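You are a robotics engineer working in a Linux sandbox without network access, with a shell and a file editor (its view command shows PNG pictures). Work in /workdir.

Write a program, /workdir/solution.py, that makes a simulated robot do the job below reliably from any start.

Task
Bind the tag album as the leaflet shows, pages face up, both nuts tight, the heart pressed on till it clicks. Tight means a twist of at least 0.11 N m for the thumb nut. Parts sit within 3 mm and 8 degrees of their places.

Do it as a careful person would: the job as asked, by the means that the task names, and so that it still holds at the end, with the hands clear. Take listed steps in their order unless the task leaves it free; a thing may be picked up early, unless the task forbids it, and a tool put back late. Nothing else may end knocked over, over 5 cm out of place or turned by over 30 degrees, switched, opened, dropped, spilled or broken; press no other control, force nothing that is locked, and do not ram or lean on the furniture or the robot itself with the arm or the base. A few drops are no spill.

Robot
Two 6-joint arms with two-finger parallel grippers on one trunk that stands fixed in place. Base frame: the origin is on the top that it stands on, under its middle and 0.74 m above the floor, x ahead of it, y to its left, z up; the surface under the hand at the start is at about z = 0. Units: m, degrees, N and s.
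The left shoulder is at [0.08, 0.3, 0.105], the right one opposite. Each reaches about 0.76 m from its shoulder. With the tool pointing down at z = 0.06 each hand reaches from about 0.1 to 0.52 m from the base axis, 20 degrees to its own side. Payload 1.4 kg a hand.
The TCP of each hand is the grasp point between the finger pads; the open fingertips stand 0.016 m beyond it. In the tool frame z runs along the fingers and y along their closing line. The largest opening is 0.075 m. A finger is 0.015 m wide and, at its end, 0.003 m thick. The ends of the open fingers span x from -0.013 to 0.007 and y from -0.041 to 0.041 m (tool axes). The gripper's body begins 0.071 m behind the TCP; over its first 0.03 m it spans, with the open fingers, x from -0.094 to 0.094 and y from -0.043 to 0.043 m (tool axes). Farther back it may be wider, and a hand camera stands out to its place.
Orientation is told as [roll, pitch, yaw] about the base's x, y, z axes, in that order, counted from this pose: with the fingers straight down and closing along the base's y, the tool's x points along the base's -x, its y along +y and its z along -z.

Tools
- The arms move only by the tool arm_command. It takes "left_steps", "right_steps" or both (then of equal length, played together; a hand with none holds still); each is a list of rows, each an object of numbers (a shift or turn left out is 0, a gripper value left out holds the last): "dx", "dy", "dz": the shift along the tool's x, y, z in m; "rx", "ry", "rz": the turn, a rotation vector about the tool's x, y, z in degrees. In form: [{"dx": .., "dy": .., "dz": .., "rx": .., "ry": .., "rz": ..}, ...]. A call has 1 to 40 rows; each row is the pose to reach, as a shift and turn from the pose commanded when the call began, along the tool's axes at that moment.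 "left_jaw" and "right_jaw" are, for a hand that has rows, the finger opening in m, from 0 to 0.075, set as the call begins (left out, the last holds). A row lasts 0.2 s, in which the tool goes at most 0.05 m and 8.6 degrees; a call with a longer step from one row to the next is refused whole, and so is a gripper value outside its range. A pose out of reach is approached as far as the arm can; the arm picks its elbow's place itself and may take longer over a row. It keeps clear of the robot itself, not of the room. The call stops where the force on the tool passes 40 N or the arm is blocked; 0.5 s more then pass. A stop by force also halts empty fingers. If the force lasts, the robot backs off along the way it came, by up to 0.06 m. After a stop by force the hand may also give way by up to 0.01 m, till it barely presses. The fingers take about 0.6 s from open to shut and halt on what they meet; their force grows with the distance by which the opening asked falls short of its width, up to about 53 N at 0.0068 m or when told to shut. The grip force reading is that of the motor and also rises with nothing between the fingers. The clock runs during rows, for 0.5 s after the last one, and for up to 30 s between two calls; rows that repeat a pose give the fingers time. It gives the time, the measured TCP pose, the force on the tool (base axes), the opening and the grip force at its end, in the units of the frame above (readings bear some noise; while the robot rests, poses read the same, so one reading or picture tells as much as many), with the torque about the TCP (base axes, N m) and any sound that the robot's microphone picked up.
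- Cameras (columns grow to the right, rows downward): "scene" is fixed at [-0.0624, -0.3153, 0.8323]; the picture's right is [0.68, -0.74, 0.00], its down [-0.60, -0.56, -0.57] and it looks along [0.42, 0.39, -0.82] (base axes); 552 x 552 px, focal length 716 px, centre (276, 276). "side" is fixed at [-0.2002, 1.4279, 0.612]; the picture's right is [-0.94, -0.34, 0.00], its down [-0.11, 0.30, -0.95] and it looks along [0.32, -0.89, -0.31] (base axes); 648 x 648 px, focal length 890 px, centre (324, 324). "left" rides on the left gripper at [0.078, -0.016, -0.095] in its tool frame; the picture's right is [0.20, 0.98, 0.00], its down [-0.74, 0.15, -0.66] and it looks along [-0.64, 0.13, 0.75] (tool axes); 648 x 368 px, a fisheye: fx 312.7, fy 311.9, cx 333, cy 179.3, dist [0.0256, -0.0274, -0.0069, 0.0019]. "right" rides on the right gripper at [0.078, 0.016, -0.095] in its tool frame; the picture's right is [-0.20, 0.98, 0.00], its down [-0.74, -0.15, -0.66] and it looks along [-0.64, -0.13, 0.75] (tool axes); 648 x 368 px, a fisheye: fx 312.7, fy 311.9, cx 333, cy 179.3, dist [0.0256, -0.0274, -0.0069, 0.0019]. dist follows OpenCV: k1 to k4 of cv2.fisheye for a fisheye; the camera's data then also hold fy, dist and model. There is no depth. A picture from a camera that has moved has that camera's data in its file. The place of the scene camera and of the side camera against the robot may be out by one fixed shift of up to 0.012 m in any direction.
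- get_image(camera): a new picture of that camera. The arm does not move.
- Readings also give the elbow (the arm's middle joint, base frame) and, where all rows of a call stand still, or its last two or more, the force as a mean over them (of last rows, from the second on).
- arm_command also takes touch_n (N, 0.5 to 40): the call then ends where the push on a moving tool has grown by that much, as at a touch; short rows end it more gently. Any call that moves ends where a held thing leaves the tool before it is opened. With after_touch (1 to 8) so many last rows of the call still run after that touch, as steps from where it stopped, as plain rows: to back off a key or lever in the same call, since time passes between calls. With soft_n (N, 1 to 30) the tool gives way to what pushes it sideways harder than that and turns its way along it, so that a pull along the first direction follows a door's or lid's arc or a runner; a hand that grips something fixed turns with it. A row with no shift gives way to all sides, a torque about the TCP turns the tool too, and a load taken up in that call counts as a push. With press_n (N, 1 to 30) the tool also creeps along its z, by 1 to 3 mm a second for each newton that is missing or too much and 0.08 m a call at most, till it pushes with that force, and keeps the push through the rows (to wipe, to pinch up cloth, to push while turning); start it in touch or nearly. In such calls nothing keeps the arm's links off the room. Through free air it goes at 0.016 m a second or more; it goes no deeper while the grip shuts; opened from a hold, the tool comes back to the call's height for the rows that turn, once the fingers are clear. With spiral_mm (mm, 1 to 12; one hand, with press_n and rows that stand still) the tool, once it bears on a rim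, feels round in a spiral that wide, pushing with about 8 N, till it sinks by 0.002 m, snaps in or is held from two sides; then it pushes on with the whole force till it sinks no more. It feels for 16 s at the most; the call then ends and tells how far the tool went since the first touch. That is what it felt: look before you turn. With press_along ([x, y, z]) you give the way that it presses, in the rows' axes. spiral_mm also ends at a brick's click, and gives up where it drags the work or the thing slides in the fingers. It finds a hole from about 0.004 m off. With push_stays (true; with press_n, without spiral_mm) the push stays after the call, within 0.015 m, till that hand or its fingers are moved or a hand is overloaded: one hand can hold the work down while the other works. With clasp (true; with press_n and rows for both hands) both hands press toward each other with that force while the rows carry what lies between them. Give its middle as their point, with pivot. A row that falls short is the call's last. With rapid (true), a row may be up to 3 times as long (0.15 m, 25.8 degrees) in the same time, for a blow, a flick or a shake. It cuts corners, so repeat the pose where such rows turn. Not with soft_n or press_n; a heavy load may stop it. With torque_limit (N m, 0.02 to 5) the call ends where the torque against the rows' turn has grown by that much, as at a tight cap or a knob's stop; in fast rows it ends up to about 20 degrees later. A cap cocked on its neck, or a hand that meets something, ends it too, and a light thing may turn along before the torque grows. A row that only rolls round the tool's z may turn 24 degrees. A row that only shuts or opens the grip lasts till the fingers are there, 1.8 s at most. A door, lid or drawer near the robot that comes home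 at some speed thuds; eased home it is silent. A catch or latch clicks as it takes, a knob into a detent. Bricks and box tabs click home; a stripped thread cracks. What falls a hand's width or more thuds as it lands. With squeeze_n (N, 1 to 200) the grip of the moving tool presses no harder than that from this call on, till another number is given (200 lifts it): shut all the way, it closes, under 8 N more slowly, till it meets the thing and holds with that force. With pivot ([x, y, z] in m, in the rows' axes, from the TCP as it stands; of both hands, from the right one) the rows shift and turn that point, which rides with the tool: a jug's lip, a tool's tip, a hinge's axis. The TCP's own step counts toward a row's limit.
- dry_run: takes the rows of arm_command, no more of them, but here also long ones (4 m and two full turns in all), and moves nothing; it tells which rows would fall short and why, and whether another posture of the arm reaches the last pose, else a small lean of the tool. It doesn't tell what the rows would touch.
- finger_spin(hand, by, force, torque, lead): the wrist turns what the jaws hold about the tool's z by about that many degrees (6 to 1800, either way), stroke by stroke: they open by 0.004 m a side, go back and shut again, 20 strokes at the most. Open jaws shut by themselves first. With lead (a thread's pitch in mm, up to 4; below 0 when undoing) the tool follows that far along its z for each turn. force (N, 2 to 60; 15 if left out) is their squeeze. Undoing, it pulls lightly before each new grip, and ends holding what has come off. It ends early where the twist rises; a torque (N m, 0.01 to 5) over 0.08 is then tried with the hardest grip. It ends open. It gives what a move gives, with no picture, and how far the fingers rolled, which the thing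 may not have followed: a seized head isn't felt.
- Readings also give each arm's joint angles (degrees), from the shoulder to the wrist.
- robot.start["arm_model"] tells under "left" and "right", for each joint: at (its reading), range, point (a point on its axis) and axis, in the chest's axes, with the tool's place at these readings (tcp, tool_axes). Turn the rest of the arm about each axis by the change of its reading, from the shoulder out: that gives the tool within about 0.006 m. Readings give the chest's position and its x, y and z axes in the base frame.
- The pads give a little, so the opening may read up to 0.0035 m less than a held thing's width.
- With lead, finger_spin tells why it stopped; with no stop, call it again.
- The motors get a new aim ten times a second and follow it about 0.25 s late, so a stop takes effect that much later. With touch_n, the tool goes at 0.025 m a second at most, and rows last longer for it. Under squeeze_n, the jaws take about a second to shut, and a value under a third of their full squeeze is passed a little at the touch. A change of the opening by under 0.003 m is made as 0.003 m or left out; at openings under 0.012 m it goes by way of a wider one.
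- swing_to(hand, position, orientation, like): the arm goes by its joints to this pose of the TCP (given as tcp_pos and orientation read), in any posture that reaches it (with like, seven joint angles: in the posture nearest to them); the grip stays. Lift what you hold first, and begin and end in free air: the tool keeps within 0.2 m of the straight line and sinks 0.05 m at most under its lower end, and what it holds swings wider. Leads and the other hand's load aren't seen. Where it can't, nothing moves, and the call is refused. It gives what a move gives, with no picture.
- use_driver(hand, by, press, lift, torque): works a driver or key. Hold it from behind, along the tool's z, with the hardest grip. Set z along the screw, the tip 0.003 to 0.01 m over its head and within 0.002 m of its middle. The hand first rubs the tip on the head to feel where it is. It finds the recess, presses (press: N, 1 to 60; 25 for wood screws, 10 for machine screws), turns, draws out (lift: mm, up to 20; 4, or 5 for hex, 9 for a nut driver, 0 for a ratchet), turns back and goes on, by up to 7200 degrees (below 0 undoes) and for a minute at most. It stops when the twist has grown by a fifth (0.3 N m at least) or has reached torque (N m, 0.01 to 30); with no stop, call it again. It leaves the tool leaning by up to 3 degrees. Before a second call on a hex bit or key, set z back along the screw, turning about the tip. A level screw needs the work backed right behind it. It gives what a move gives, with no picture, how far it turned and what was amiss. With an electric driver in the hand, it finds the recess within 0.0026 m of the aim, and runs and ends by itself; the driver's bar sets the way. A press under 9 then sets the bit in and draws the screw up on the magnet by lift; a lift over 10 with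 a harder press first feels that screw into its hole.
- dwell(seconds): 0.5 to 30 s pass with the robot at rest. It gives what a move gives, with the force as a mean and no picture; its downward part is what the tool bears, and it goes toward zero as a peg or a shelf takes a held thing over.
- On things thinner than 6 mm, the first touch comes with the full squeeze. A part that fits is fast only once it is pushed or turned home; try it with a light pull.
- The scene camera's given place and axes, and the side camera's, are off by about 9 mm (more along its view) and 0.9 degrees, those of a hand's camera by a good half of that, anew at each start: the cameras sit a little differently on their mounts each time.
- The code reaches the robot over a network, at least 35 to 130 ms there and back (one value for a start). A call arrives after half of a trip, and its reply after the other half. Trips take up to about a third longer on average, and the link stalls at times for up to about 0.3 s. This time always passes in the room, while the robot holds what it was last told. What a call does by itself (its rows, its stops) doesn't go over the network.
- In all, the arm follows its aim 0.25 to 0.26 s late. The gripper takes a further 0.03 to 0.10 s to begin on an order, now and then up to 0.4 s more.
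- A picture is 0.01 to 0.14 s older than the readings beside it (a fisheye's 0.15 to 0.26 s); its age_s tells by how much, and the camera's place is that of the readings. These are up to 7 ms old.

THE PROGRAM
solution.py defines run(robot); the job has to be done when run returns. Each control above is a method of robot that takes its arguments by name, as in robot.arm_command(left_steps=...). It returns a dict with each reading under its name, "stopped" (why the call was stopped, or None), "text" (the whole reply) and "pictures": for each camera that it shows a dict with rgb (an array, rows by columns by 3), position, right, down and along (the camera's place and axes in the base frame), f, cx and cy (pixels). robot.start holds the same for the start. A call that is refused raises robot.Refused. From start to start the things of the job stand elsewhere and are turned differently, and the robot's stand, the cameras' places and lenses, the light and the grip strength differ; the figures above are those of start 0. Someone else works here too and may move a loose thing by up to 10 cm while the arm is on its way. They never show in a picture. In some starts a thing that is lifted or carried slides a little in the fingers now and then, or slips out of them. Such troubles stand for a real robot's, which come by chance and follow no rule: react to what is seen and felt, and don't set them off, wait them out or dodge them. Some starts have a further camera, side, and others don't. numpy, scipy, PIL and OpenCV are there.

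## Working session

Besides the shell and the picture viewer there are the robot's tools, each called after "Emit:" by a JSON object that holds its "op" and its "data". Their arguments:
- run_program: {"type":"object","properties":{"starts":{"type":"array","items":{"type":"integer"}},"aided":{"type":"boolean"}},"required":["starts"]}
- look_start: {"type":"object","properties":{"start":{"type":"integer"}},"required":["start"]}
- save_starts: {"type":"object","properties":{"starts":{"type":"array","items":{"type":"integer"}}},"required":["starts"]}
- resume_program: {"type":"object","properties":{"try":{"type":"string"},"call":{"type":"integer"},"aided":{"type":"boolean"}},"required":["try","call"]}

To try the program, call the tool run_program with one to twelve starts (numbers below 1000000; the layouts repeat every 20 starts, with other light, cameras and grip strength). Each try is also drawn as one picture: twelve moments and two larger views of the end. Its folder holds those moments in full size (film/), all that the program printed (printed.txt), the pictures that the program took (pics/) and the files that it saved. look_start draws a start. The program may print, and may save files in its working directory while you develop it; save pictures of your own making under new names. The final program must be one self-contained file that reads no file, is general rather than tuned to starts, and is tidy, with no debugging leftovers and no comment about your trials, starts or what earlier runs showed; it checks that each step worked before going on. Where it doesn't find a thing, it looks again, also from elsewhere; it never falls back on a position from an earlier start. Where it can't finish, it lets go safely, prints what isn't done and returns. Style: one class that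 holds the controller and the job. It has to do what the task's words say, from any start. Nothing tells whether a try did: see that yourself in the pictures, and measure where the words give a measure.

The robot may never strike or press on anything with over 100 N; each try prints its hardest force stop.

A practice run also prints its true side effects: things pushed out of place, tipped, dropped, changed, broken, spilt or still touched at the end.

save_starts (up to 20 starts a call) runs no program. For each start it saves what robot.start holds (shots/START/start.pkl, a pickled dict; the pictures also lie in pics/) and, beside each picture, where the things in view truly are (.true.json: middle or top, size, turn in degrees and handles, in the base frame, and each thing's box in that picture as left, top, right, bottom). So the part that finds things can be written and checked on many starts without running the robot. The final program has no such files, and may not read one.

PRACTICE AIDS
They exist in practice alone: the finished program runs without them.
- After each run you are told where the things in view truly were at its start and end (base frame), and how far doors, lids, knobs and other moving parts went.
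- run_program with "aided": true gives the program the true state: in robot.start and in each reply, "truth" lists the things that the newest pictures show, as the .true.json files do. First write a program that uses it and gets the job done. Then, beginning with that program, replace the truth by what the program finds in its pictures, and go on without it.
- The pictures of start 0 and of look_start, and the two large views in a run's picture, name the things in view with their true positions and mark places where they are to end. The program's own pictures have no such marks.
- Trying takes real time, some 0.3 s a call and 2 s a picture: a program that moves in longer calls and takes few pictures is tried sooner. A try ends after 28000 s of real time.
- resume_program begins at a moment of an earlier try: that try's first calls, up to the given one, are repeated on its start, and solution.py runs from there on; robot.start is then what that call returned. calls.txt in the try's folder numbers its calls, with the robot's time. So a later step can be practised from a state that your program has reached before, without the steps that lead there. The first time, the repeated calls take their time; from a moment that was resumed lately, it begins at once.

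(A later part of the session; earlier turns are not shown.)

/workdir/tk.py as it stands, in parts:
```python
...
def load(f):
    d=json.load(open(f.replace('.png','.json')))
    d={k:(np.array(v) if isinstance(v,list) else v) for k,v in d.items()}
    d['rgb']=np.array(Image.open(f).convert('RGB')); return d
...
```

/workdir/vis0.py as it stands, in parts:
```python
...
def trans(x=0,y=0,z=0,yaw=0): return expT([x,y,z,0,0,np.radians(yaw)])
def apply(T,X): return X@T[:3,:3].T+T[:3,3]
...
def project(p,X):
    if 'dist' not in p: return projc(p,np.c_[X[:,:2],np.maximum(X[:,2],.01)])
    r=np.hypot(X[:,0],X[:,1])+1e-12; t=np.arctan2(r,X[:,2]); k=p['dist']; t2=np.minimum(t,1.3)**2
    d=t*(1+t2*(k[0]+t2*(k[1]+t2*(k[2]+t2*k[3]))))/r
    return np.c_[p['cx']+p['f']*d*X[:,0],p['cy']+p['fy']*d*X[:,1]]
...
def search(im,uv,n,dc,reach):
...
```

View /workdir/runs/007_start4/pics/050_left.png

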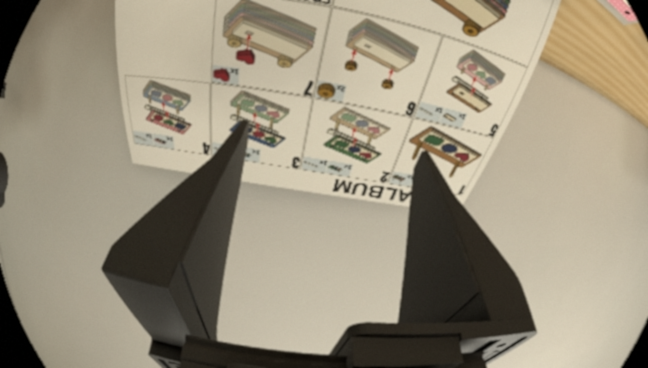

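View /workdir/start0/pics/000_scene.png

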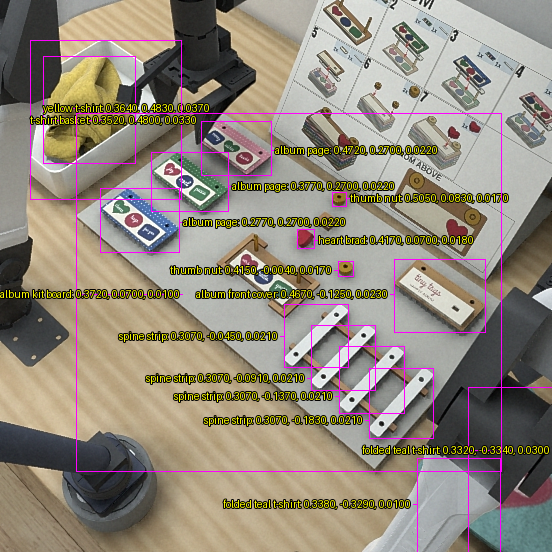

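```bash
cd /workdir && cat solution.py mont.py && cat runs/007_start4/printed.txt | cut -c1-600 | head -40; cat shots/0/pics/*scene*.true.json | head -c 5000
```

```text
import numpy as np, time, pickle
from scipy.spatial.transform import Rotation as Rot
R0=np.diag([-1.,1,-1]); J=[0,1,3,4,5,6]
def rpy(R): return Rot.from_matrix(R@R0.T).as_euler('xyz',degrees=True)
def row(D): return dict(zip(('dx','dy','dz','rx','ry','rz'),map(float,np.r_[D[:3,3],Rot.from_matrix(D[:3,:3]).as_rotvec(degrees=True)])))
def pose(p,yaw,lean=0,side=0):
    T=np.eye(4); T[:3,:3]=Rot.from_euler('ZYX',[yaw,-lean,side],degrees=True).as_matrix()@R0; T[:3,3]=p; return T
def run(robot):
    inv=np.linalg.inv; h='left'
    T0=pose([.22,.3,.12],-90); robot.swing_to(hand=h,position=T0[:3,3].tolist(),orientation=rpy(T0[:3,:3]).tolist())
    for y in(.37,.32,.27,.22):
        for yaw,lean,side,dy,dx in((-90,0,0,0,0),(-90,0,0,0,.01),(-90,0,0,0,-.006),(-90,0,5,0,0),(-90,0,-5,0,0),(-90,15,0,0,0),(-90,-15,0,0,0),(-90,0,0,.02,0),(-90,0,0,-.02,0),(90,0,0,0,0)):
            rows=[row(inv(T0)@pose([.177+dx,y+dy,z],yaw,lean,side)) for z in(.12,.09,.06,.045,.03)]
            print(y,yaw,lean,side,dy,dx,robot.dry_run(left_steps=rows)['text'][:230])
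    print(robot.dry_run(left_steps=rows))
    tr={t['name']:t for t in robot.start['truth']}; print(tr['album leaflet'])
    for p in([.37,.25,.2],[.37,.12,.2],[.37,.02,.17]):
        T0=pose(p,0,55); robot.swing_to(hand=h,position=T0[:3,3].tolist(),orientation=rpy(T0[:3,:3]).tolist()); robot.dwell(seconds=.5); robot.get_image(camera=h)
import sys,glob
from PIL import Image, ImageDraw
def mont(files,out,cols=2,scale=1.0):
    ims=[Image.open(f).convert('RGB') for f in files]
    w=int(max(i.size[0] for i in ims)*scale);h=int(max(i.size[1] for i in ims)*scale)
    rows=(len(ims)+cols-1)//cols
    W=Image.new('RGB',(w*cols,h*rows))
    for k,(i,f) in enumerate(zip(ims,files)):
        i=i.resize((int(i.size[0]*scale),int(i.size[1]*scale)),Image.LANCZOS)
        ImageDraw.Draw(i).text((3,3),f.split('/')[-1],fill=(255,255,0))
        W.paste(i,((k%cols)*w,(k//cols)*h))
    W.save(out)
if __name__=='__main__':
    mont(sys.argv[4:],sys.argv[1],int(sys.argv[2]),float(sys.argv[3]))
0.37 -90 0 0 0 0 left hand would fall short: row 3, 4, 5 (row 3: the arm would meet the robot's body; short by 0.029 m and 0.0 degrees; no clear posture reaches the last pose from here; it does with the tool turned by [0.0, 15.0, 0.0] degrees abou
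0.37 -90 0 0 0 0.01 left hand would fall short: row 3, 4, 5 (row 3: the arm would meet the robot's body; short by 0.009 m and 0.0 degrees; no clear posture reaches the last pose from here; it does with the tool turned by [0.0, 15.0, 0.0] degrees abou
0.37 -90 0 0 0 -0.006 left hand would fall short: row 2, 3, 4, 5 (row 2: the arm would meet the robot's body; short by 0.006 m and 0.0 degrees; no clear posture reaches the last pose from here; it does with the tool turned by [0.0, 30.0, 0.0] degrees a
0.37 -90 0 5 0 0 left hand would fall short: row 2, 3, 4, 5 (row 2: the arm would meet the robot's body; short by 0.008 m and 0.0 degrees; no clear posture reaches the last pose from here; it does with the tool turned by [0.0, 30.0, 0.0] degrees a
0.37 -90 0 -5 0 0 left hand would fall short: row 3, 4, 5 (row 3: the arm would meet the robot's body; short by 0.016 m and 0.0 degrees; no clear posture reaches the last pose from here; it does with the tool turned by [0.0, 15.0, 0.0] degrees abou
0.37 -90 15 0 0 0 left hand would fall short: row 1, 2, 3, 4, 5 (row 1: joint 4 at its end (1 is at the shoulder); short by 0.015 m and 3.0 degrees; no clear posture reaches the last pose from here; it does with the tool turned by [0.0, 14.0, -4.0]
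0.37 -90 -15 0 0 0 left hand would fall short: row 2, 3, 4, 5 (row 2: the arm would meet the robot's body; short by 0.017 m and 0.0 degrees; no clear posture reaches the last pose from here; it does with the tool turned by [0.0, 14.0, 4.0] degrees a
0.37 -90 0 0 0.02 0 left hand would fall short: row 3, 4, 5 (row 3: the arm would meet the robot's body; short by 0.024 m and 0.0 degrees; no clear posture reaches the last pose from here; it does with the tool turned by [0.0, 15.0, 0.0] degrees abou
0.37 -90 0 0 -0.02 0 left hand would fall short: row 2, 3, 4, 5 (row 2: the arm would meet the robot's body; short by 0.004 m and 0.0 degrees; no clear posture reaches the last pose from here; it does with the tool turned by [0.0, 15.0, 0.0] degrees a
0.37 90 0 0 0 0 every row is in reach
0.32 -90 0 0 0 0 left hand would fall short: row 3, 4, 5 (row 3: the arm would meet the robot's body; short by 0.032 m and 0.0 degrees; no clear posture reaches the last pose from here; it does with the tool turned by [0.0, 15.0, 0.0] degrees abou
0.32 -90 0 0 0 0.01 left hand would fall short: row 3, 4, 5 (row 3: the arm would meet the robot's body; short by 0.004 m and 0.0 degrees; no clear posture reaches the last pose from here; it does with the tool turned by [0.0, 15.0, 0.0] degrees abou
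0.32 -90 0 0 0 -0.006 left hand would fall short: row 2, 3, 4, 5 (row 2: the arm would meet the robot's body; short by 0.019 m and 0.0 degrees; no clear posture reaches the last pose from here; it does with the tool turned by [0.0, 30.0, 0.0] degrees a
0.32 -90 0 5 0 0 left hand would fall short: row 2, 3, 4, 5 (row 2: the arm would meet the robot's body; short by 0.011 m and 0.0 degrees; no clear posture reaches the last pose from here; it does with the tool turned by [0.0, 30.0, 0.0] degrees a
0.32 -90 0 -5 0 0 left hand would fall short: row 3, 4, 5 (row 3: the arm would meet the robot's body; short by 0.019 m and 0.0 degrees; no clear posture reaches the last pose from here; it does with the tool turned by [0.0, 15.0, 0.0] degrees abou
0.32 -90 15 0 0 0 left hand would fall short: row 3, 4, 5 (row 3: the arm would meet the robot's body; short by 0.03 m and 0.0 degrees; no clear posture reaches the last pose from here; it does with the tool turned by [0.0, 14.0, -4.0] degrees abou
0.32 -90 -15 0 0 0 left hand would fall short: row 3, 4, 5 (row 3: the arm would meet the robot's body; short by 0.033 m and 0.0 degrees; no clear posture reaches the last pose from here; it does with the tool turned by [0.0, 14.0, 4.0] degrees abou
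0.32 -90 0 0 0.02 0 left hand would fall short: row 2, 3, 4, 5 (row 2: the arm would meet the robot's body; short by 0.005 m and 0.0 degrees; no clear posture reaches the last pose from here; it does with the tool turned by [0.0, 15.0, 0.0] degrees a
0.32 -90 0 0 -0.02 0 left hand would fall short: row 3, 4, 5 (row 3: the arm would meet the robot's body; short by 0.028 m and 0.0 degrees; no clear posture reaches the last pose from here; it does with the tool turned by [0.0, 15.0, 0.0] degrees abou
0.32 90 0 0 0 0 left hand would fall short: row 3, 4, 5 (row 3: the arm would meet the robot's body; short by 0.028 m and 0.0 degrees; no clear posture reaches the last pose from here; it does with the tool turned by [-11.0, 11.0, 0.0] degrees ab
0.27 -90 0 0 0 0 left hand would fall short: row 3, 4, 5 (row 3: the arm would meet the robot's body; short by 0.02 m and 0.0 degrees; no clear posture reaches the last pose from here; it does with the tool turned by [0.0, 15.0, 0.0] degrees about
0.27 -90 0 0 0 0.01 every row is in reach
0.27 -90 0 0 0 -0.006 left hand would fall short: row 2, 3, 4, 5 (row 2: the arm would meet the robot's body; short by 0.005 m and 0.0 degrees; no clear posture reaches the last pose from here; it does with the tool turned by [0.0, 15.0, 0.0] degrees a
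0.27 -90 0 5 0 0 left hand would fall short: row 3, 4, 5 (row 3: the arm would meet the robot's body; short by 0.031 m and 0.0 degrees; no clear posture reaches the last pose from here; it does with the tool turned by [0.0, 15.0, 0.0] degrees abou
0.27 -90 0 -5 0 0 left hand would fall short: row 4, 5 (row 4: the arm would meet the robot's body; short by 0.018 m and 0.0 degrees; no clear posture reaches the last pose from here; it does with the tool turned by [0.0, 15.0, 0.0] degrees about t
0.27 -90 15 0 0 0 left hand would fall short: row 3, 4, 5 (row 3: the arm would meet the robot's body; short by 0.033 m and 0.0 degrees; no clear posture reaches the last pose from here; it does with the tool turned by [0.0, 14.0, -4.0] degrees abo
0.27 -90 -15 0 0 0 left hand would fall short: row 4, 5 (row 4: the arm would meet the robot's body; short by 0.01 m and 0.0 degrees; another posture of the arm reaches the last pose)
0.27 -90 0 0 0.02 0 left hand would fall short: row 3, 4, 5 (row 3: the arm would meet the robot's body; short by 0.026 m and 0.0 degrees; no clear posture reaches the last pose from here; it does with the tool turned by [0.0, 15.0, 0.0] degrees abou
0.27 -90 0 0 -0.02 0 every row is in reach
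0.27 90 0 0 0 0 left hand would fall short: row 2, 3, 4, 5 (row 2: the arm would meet the robot's body; short by 0.005 m and 0.0 degrees; no clear posture reaches the last pose from here; it does with the tool turned by [0.0, 15.0, 0.0] degrees a
0.22 -90 0 0 0 0 every row is in reach
0.22 -90 0 0 0 0.01 every row is in reach
0.22 -90 0 0 0 -0.006 every row is in reach
0.22 -90 0 5 0 0 every row is in reach
0.22 -90 0 -5 0 0 every row is in reach
0.22 -90 15 0 0 0 every row is in reach
0.22 -90 -15 0 0 0 every row is in reach
0.22 -90 0 0 0.02 0 every row is in reach
0.22 -90 0 0 -0.02 0 every row is in reach
0.22 90 0 0 0 0 left hand would fall short: row 3, 4, 5 (row 3: the arm would meet the robot's body; short by 0.025 m and 0.0 degrees; no clear posture reaches the last pose from here; it does with the tool turned by [0.0, 15.0, 0.0] degrees abou
{"time_s": 0.0, "things": [{"name": "spine strip", "centre": [0.307, -0.045, 0.021], "size": [0.112, 0.016, 0.004], "yaw": 0.0, "tilt": 0, "foot_top_z": [0.019, 0.023], "box": [284, 304, 348, 367]}, {"name": "album page", "centre": [0.377, 0.27, 0.022], "size": [0.112, 0.056, 0.007], "yaw": -90.0, "tilt": 0, "foot_top_z": [0.019, 0.025], "box": [151, 152, 228, 211]}, {"name": "spine strip", "centre": [0.307, -0.091, 0.021], "size": [0.112, 0.016, 0.004], "yaw": 0.0, "tilt": 0, "foot_top_z": [0.019, 0.023], "box": [311, 325, 375, 390]}, {"name": "album page", "centre": [0.277, 0.27, 0.022], "size": [0.112, 0.056, 0.007], "yaw": -90.0, "tilt": 0, "foot_top_z": [0.019, 0.025], "box": [100, 188, 179, 252]}, {"name": "spine strip", "centre": [0.307, -0.137, 0.021], "size": [0.112, 0.016, 0.004], "yaw": 0.0, "tilt": 0, "foot_top_z": [0.019, 0.023], "box": [339, 346, 404, 413]}, {"name": "album page", "centre": [0.472, 0.27, 0.022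], "size": [0.112, 0.056, 0.007], "yaw": -90.0, "tilt": 0, "foot_top_z": [0.019, 0.025], "box": [201, 121, 271, 175]}, {"name": "spine strip", "centre": [0.307, -0.183, 0.021], "size": [0.112, 0.016, 0.004], "yaw": 0.0, "tilt": 0, "foot_top_z": [0.019, 0.023], "box": [369, 368, 433, 438]}, {"name": "album front cover", "centre": [0.467, -0.125, 0.023], "size": [0.112, 0.056, 0.009], "yaw": -90.0, "tilt": 0, "foot_top_z": [0.019, 0.028], "box": [394, 259, 485, 332]}, {"name": "thumb nut", "centre": [0.415, -0.004, 0.017], "size": [0.02, 0.02, 0.012], "yaw": -146.0, "tilt": 0, "foot_top_z": [0.011, 0.023], "box": [338, 261, 353, 276]}, {"name": "thumb nut", "centre": [0.505, 0.083, 0.017], "size": [0.02, 0.02, 0.012], "yaw": 89.0, "tilt": 0, "foot_top_z": [0.011, 0.023], "box": [332, 192, 346, 206]}, {"name": "heart brad", "centre": [0.417, 0.07, 0.018], "size": [0.028, 0.024, 0.014], "yaw": 41.0, "tilt": 26, "foot_top_z": [0.006, 0.029], "box": [297, 229, 314, 248]}, {"name": "folded teal t-shirt", "centre": [0.332, -0.334, 0.03], "size": [0.18, 0.199, 0.02], "yaw": -89.0, "tilt": 0, "foot_top_z": [0.02, 0.041], "box": [468, 387, 552, 552]}, {"name": "folded teal t-shirt", "centre": [0.338, -0.329, 0.01], "size": [0.18, 0.199, 0.02], "yaw": -91.0, "tilt": 0, "foot_top_z": [-0.002, 0.022], "box": [417, 458, 500, 552]}, {"name": "yellow t-shirt", "centre": [0.364, 0.483, 0.037], "corners": [[0.266, 0.48, 0.008], [0.39, 0.39, 0.007], [0.438, 0.51, 0.07], [0.376, 0.571, 0.014]], "top_z": 0.104, "own_corners": [[0.378, 0.434, 0.005], [0.318, 0.452, 0.006], [0.277, 0.481, 0.005], [0.377, 0.518, 0.006]], "lies_open": 0.18, "neck": [0.318, 0.465, 0.051], "box": [43, 56, 135, 163]}, {"name": "t-shirt basket", "centre": [0.352, 0.48, 0.033], "size": [0.25, 0.19, 0.065], "yaw": 0.0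, "tilt": 0, "foot_top_z": [0.0, 0.065], "box": [30, 40, 181, 199]}, {"name": "album kit board", "centre": [0.372, 0.07, 0.01], "size": [0.56, 0.3, 0.02], "yaw": -90.0, "tilt": 0, "foot_top_z": [0.0, 0.02], "box": [76, 113, 501, 471]}]}
```

```bash
cd /workdir && cat > solution.py <<'EOF'
import numpy as np, re, pickle
from scipy.spatial.transform import Rotation as Rot
R0=np.diag([-1.,1,-1])
def rpy(R): return Rot.from_matrix(R@R0.T).as_euler('xyz',degrees=True)
def row(D): return dict(zip(('dx','dy','dz','rx','ry','rz'),map(float,np.r_[D[:3,3],Rot.from_matrix(D[:3,:3]).as_rotvec(degrees=True)])))
def pose(p,yaw,lean=0,side=0):
    T=np.eye(4); T[:3,:3]=Rot.from_euler('ZYX',[yaw,-lean,side],degrees=True).as_matrix()@R0; T[:3,3]=p; return T
def run(robot):
    inv=np.linalg.inv; h='left'; out={}
    xs=np.arange(.25,.13,-.004)
    for yaw in(-90,90):
        T0=pose([.27,.3,.14],yaw); robot.swing_to(hand=h,position=T0[:3,3].tolist(),orientation=rpy(T0[:3,:3]).tolist())
        for side in(0,-8 if yaw<0 else 8):
            for lean in(-25,-12,0,12,25):
                L=[]
                for y in np.arange(.235,.42,.025):
                    rows=[row(inv(T0)@pose([x,y,.034],yaw,lean,side)) for x in xs]
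                    t=robot.dry_run(left_steps=rows)['text']; m=re.search(r'row (\d+): ([^;]*);',t)
                    L.append('%3d%s'%(xs[int(m[1])-1]*1000+4,'b' if 'body' in m[2] else 'j') if m else ' ok ')
                print(yaw,side,'%3d'%lean,' '.join(L))
EOF
python - <<'EOF'
import pickle,numpy as np,json,glob
from vis0 import *
from PIL import Image
E=pickle.load(open('cal.pkl','rb'))
print(E[0].keys(), len(E))
crops={}
for s in(0,4,8):
    D=pickle.load(open(f'runs/003_start{s}/log.pkl','rb'))
    th=json.load(open(glob.glob(f'shots/{s}/pics/*scene*.true.json')[0]))['things']
    for name in('heart brad','thumb nut'):
        t=[t for t in th if t['name']==name][0]; X=apply(np.linalg.inv(trans(*D['B'])),np.array([t['centre']]))
        c=[]
        for e in E:
            if e['s']!=s: continue
            Y=apply(np.linalg.inv(e['C']),X); uv=project(e['pic'],Y)[0]
            if 50<uv[0]<598 and 50<uv[1]<250 and not e['pic']['mask'][int(uv[1]),int(uv[0])]: c.append((np.linalg.norm(Y),uv,e))
        c.sort(key=lambda a:a[0]); print(s,name,t,[round(a[0],3) for a in c[:8]])
        crops[s,name]=[cv2.resize(e['pic']['rgb'][int(uv[1])-45:int(uv[1])+45,int(uv[0])-45:int(uv[0])+45],(240,240),interpolation=cv2.INTER_CUBIC) for d,uv,e in c[:12:2]]
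rows=[np.hstack((v+[np.zeros((240,240,3),np.uint8)]*6)[:6]) for v in crops.values()]
Image.fromarray(np.vstack(rows)).save('v/a.png')
EOF
```

```text
dict_keys(['h', 'tag', 'r', 'pic', 'C', 'C0', 's', 'm']) 163
0 heart brad {'name': 'heart brad', 'centre': [0.417, 0.07, 0.018], 'size': [0.028, 0.024, 0.014], 'yaw': 41.0, 'tilt': 26, 'foot_top_z': [0.006, 0.029], 'box': [297, 229, 314, 248]} [np.float64(0.157), np.float64(0.158), np.float64(0.184), np.float64(0.193), np.float64(0.195), np.float64(0.196), np.float64(0.198), np.float64(0.2)]
0 thumb nut {'name': 'thumb nut', 'centre': [0.415, -0.004, 0.017], 'size': [0.02, 0.02, 0.012], 'yaw': -146.0, 'tilt': 0, 'foot_top_z': [0.011, 0.023], 'box': [338, 261, 353, 276]} [np.float64(0.19), np.float64(0.197), np.float64(0.221), np.float64(0.222), np.float64(0.223), np.float64(0.223), np.float64(0.228), np.float64(0.237)]
4 heart brad {'name': 'heart brad', 'centre': [0.409, 0.044, 0.018], 'size': [0.028, 0.024, 0.014], 'yaw': 2.0, 'tilt': 26, 'foot_top_z': [0.006, 0.029], 'box': [111, 303, 123, 310]} [np.float64(0.221), np.float64(0.224), np.float64(0.233), np.float64(0.245), np.float64(0.247), np.float64(0.25), np.float64(0.283), np.float64(0.284)]
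4 thumb nut {'name': 'thumb nut', 'centre': [0.336, 0.147, 0.017], 'size': [0.02, 0.02, 0.012], 'yaw': 89.0, 'tilt': 0, 'foot_top_z': [0.011, 0.023], 'box': [174, 346, 190, 362]} [np.float64(0.163), np.float64(0.175), np.float64(0.196), np.float64(0.196), np.float64(0.197), np.float64(0.204), np.float64(0.207), np.float64(0.209)]
8 heart brad {'name': 'heart brad', 'centre': [0.454, -0.033, 0.018], 'size': [0.028, 0.024, 0.014], 'yaw': -125.0, 'tilt': 26, 'foot_top_z': [0.006, 0.029], 'box': [182, 269, 197, 280]} [np.float64(0.217), np.float64(0.217), np.float64(0.218), np.float64(0.222), np.float64(0.226), np.float64(0.23), np.float64(0.232), np.float64(0.236)]
8 thumb nut {'name': 'thumb nut', 'centre': [0.397, -0.006, 0.017], 'size': [0.02, 0.02, 0.012], 'yaw': -129.0, 'tilt': 0, 'foot_top_z': [0.011, 0.023], 'box': [199, 293, 211, 304]} [np.float64(0.172), np.float64(0.186), np.float64(0.188), np.float64(0.195), np.float64(0.202), np.float64(0.21), np.float64(0.21), np.float64(0.214)]
```

Emit:
{"op": "run_program", "data": {"starts": [4]}}

```text
start 4: the program ran to its end; ended at 25 s after 162 calls; force stops 0; side effects: none; picture: runs/008_start4/film.png
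truly, at the start (base frame, m): spine strip middle [0.207, 0.005, 0.021], turned 0.0 degrees; album page middle [0.277, 0.32, 0.022], turned -90.0 degrees; spine strip middle [0.207, -0.041, 0.021], turned 0.0 degrees; album page middle [0.177, 0.32, 0.022], turned -90.0 degrees; spine strip middle [0.207, -0.087, 0.021], turned 0.0 degrees; album page middle [0.372, 0.32, 0.022], turned -90.0 degrees; spine strip middle [0.207, -0.133, 0.021], turned 0.0 degrees; album front cover middle [0.367, -0.075, 0.023], turned -90.0 degrees; thumb nut middle [0.336, 0.147, 0.017], turned 89.0 degrees; thumb nut middle [0.311, 0.101, 0.017], turned 81.0 degrees; heart brad middle [0.409, 0.044, 0.018], turned 2.0 degrees; folded teal t-shirt middle [0.232, -0.284, 0.03], turned -89.0 degrees; folded teal t-shirt middle [0.238, -0.279, 0.01], turned -91.0 degrees; album leaflet middle [0.549, 0.112, 0.133], turned -89.0 degrees; album kit board middle [0.272, 0.12, 0.01], turned -90.0 degrees; album back cover middle [0.237, 0.12, 0.029], turned -90.0 degrees
truly, at the end (base frame, m): spine strip middle [0.207, 0.005, 0.021], turned 0.0 degrees; album page middle [0.277, 0.32, 0.022], turned -90.0 degrees; spine strip middle [0.207, -0.041, 0.021], turned 0.0 degrees; album page middle [0.177, 0.32, 0.022], turned -90.0 degrees; spine strip middle [0.207, -0.087, 0.021], turned 0.0 degrees; album page middle [0.372, 0.32, 0.022], turned -90.0 degrees; spine strip middle [0.207, -0.133, 0.021], turned 0.0 degrees; album front cover middle [0.367, -0.075, 0.023], turned -90.0 degrees; thumb nut middle [0.336, 0.147, 0.017], turned 89.0 degrees; thumb nut middle [0.311, 0.101, 0.017], turned 81.0 degrees; heart brad middle [0.409, 0.044, 0.018], turned 2.0 degrees; folded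 teal t-shirt middle [0.232, -0.284, 0.03], turned -89.0 degrees; folded teal t-shirt middle [0.238, -0.279, 0.01], turned -91.0 degrees; album back cover middle [0.237, 0.12, 0.029], turned -90.0 degrees; album kit board middle [0.272, 0.12, 0.01], turned -90.0 degrees; yellow t-shirt middle [0.264, 0.533, 0.037], its own corners (two of the hem, then the upper outer ends) [[0.278, 0.484, 0.005], [0.218, 0.502, 0.006], [0.177, 0.531, 0.005], [0.277, 0.568, 0.006]], the middle of its top edge [0.218, 0.515, 0.051], 18% lying open
-90 0 -25 153b 157b 177b 181b 181b 181b 177b 173b
-90 0 -12 153b 169b 185b 185b 189b 189b 189b 189b
-90 0   0 157b 181b 189b 189b 189b 193b 189b 189b
-90 0  12 173b 189b 189b 193b 189b 189b 201j 246j
-90 0  25 181b 189b 189b 189b 189j 242j 254j 254j
-90 -8 -25 149b 153b 169b 177b 177b 177b 173b 169b
-90 -8 -12 149b 161b 177b 177b 177b 181b 181b 177b
-90 -8   0 149b 173b 177b 181b 181b 181b 181b 177b
-90 -8  12 165b 177b 181b 181b 181b 181b 185j 233j
-90 -8  25 173b 181b 181b 181b 181j 238j 254j 254j
90 0 -25 185b 189b 185b 177b 157b 153b 145b  ok 
90 0 -12 189b 189b 189b 185b 173b 153b 149b  ok 
90 0   0 189b 193b 189b 189b 181b 161b 149b  ok 
90 0  12 189b 189b 189b 193b 189b 177b 153b 137b
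90 0  25 250j 201j 189b 189b 189b 185b 161b 145b
90 8 -25 177b 177b 177b 169b 149b 145b 145b  ok 
90 8 -12 181b 181b 181b 177b 165b 145b 141b  ok 
90 8   0 181b 181b 181b 181b 173b 153b 145b  ok 
90 8  12 177b 181b 181b 181b 177b 165b 145b  ok 
90 8  25 250j 193j 177b 181b 181b 173b 157b 137b
```

View /workdir/v/a.png

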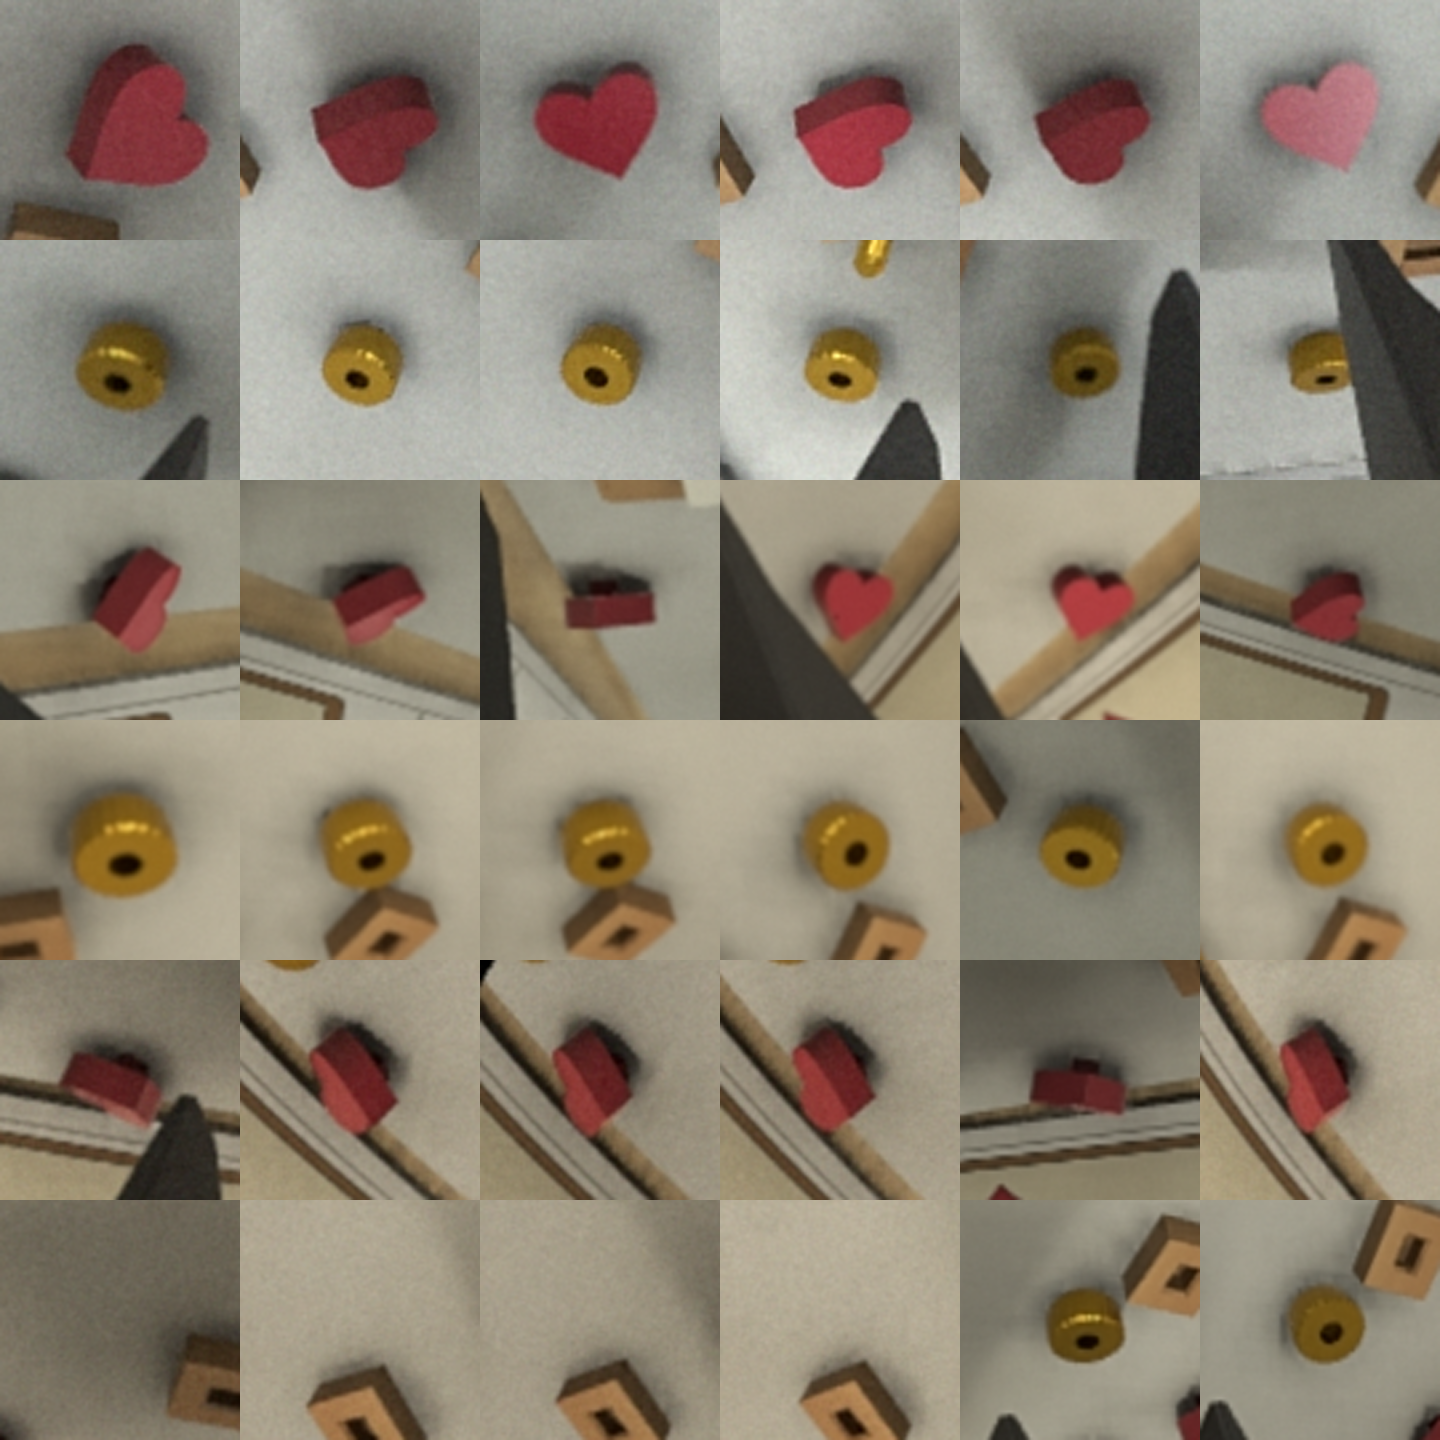

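```bash
cd /workdir && python - <<'EOF'
import pickle,numpy as np
np.set_printoptions(precision=4,suppress=True,linewidth=200)
D=pickle.load(open('shots/0/start.pkl','rb'))
print(D.keys()); print(D['arm_model']); print({k:v for k,v in D['pictures']['left'].items() if k!='rgb'})
F,m=pickle.load(open('fing2.pkl','rb')); np.set_printoptions(precision=1); print(F); print(F.mean(0))
EOF
cat runs/008_start4/calls.txt | head -3 | cut -c1-400; ls runs
```

```text
dict_keys(['stopped', 'text', 't', 'left_tcp_pos', 'left_orientation', 'left_force', 'left_wrist_torque', 'left_gripper_width', 'left_grasp_force', 'left_joint angles', 'left_elbow', 'right_tcp_pos', 'right_orientation', 'right_force', 'right_wrist_torque', 'right_gripper_width', 'right_grasp_force', 'right_joint angles', 'right_elbow', 'chest position', 'chest axes', 'pictures', 'arm_model'])
{'left': {'at': [0.4, 25.71, 0.0, 76.59, 79.09, 89.76, 0.4], 'range': [[-148.0, 173.0], [-88.0, 118.0], [0.0, 0.0], [2.0, 175.0], [-88.0, 88.0], [2.0, 178.0], [-118.0, 118.0]], 'point': [[0.06, 0.3, -0.0409], [0.08, 0.2998, 0.0], [0.08, 0.2998, 0.0], [0.1945, 0.299, 0.2379], [0.4467, 0.2973, 0.2444], [0.4844, 0.2971, 0.1694], [0.444, 0.2972, 0.1351]], 'axis': [[0.0, 0.0, -1.0], [0.0069, 1.0, 0.0], [0.0, 0.0, 0.0], [0.0069, 1.0, 0.0], [0.0069, 1.0, 0.0], [0.9997, -0.0069, -0.0241], [0.0241, 0.0039, 0.9997]], 'slides': [False, False, False, False, False, False, False], 'tcp': [0.3969, 0.2967, 0.0052], 'tool_axes': [[-0.9997, 0.0, 0.0241], [-0.0001, 1.0, -0.0039], [-0.0241, -0.0039, -0.9997]]}, 'right': {'at': [0.4, 26.59, 0.0, 73.49, 81.87, 89.75, 0.47], 'range': [[-148.0, 173.0], [-88.0, 118.0], [0.0, 0.0], [2.0, 175.0], [-88.0, 88.0], [2.0, 178.0], [-118.0, 118.0]], 'point': [[0.06, -0.3, -0.0409], [0.08, -0.2998, 0.0], [0.08, -0.2998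, 0.0], [0.1981, -0.299, 0.2361], [0.4499, -0.2972, 0.2523], [0.4868, -0.297, 0.177], [0.4461, -0.2971, 0.1431]], 'axis': [[0.0, 0.0, 1.0], [-0.007, 1.0, 0.0], [0.0, 0.0, 0.0], [-0.007, 1.0, 0.0], [-0.007, 1.0, 0.0], [-0.9994, -0.007, 0.034], [-0.034, 0.0041, -0.9994]], 'slides': [False, False, False, False, False, False, False], 'tcp': [0.3977, -0.2965, 0.0137], 'tool_axes': [[-0.9994, 0.0012, 0.034], [0.0014, 1.0, 0.0041], [-0.034, 0.0041, -0.9994]]}}
{'position': array([0.3208, 0.2814, 0.2064]), 'right': array([-0.2019,  0.9794,  0.0013]), 'down': array([0.7543, 0.1546, 0.6381]), 'along': array([ 0.6248,  0.1298, -0.7699]), 'f': 312.7, 'cx': 333.0, 'cy': 179.3, 'fy': 311.9, 'dist': array([ 0.0256, -0.0274, -0.0069,  0.0019]), 'model': 'fisheye', 'age_s': 0.196}
[[[  5.5   2.2   4.8   0.   -1.7   0. ]
  [  5.5   3.1   3.9  -0.   -6.9  -0. ]
  [  5.3   4.6   4.3  -0.2 -13.6  -0.1]
  [  5.1   6.4   4.3   0.4 -23.2   0.3]
  [  5.6   7.8   4.8   0.9 -30.8   1. ]
  [  5.4  15.4   6.4   2.1 -45.    1.8]
  [  5.1  23.3   8.    3.3 -52.7   1.7]
  [  4.9  26.2   9.    4.  -56.    0. ]]

 [[  5.5   1.9   4.4   0.   -1.2   0. ]
  [  6.1   2.6   3.8   0.   -6.9  -0. ]
  [  5.7   4.4   3.5   0.  -14.7   0.1]
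  [  5.5   6.2   4.    0.  -23.4   0.4]
  [  5.8   7.5   5.    1.  -31.1   1.1]
  [  5.6  15.3   7.    2.  -45.8   1.7]
  [  5.3  23.1   8.    4.  -52.2   0.3]
  [  3.6  25.1   9.    4.  -56.    0. ]]]
[[  5.5   2.1   4.6   0.   -1.4   0. ]
 [  5.8   2.8   3.8  -0.   -6.9  -0. ]
 [  5.5   4.5   3.9  -0.1 -14.1   0. ]
 [  5.3   6.3   4.1   0.2 -23.3   0.4]
 [  5.7   7.6   4.9   0.9 -31.    1. ]
 [  5.5  15.4   6.7   2.  -45.4   1.7]
 [  5.2  23.2   8.    3.6 -52.4   1. ]
 [  4.3  25.7   9.    4.  -56.    0. ]]
1 1.3 s swing_to
2 1.4 s dry_run
3 1.6 s dry_run
002_start0
003_start0
003_start4
003_start8
004_start8
005_start8
006_start0
006_start8
007_start4
008_start4
```

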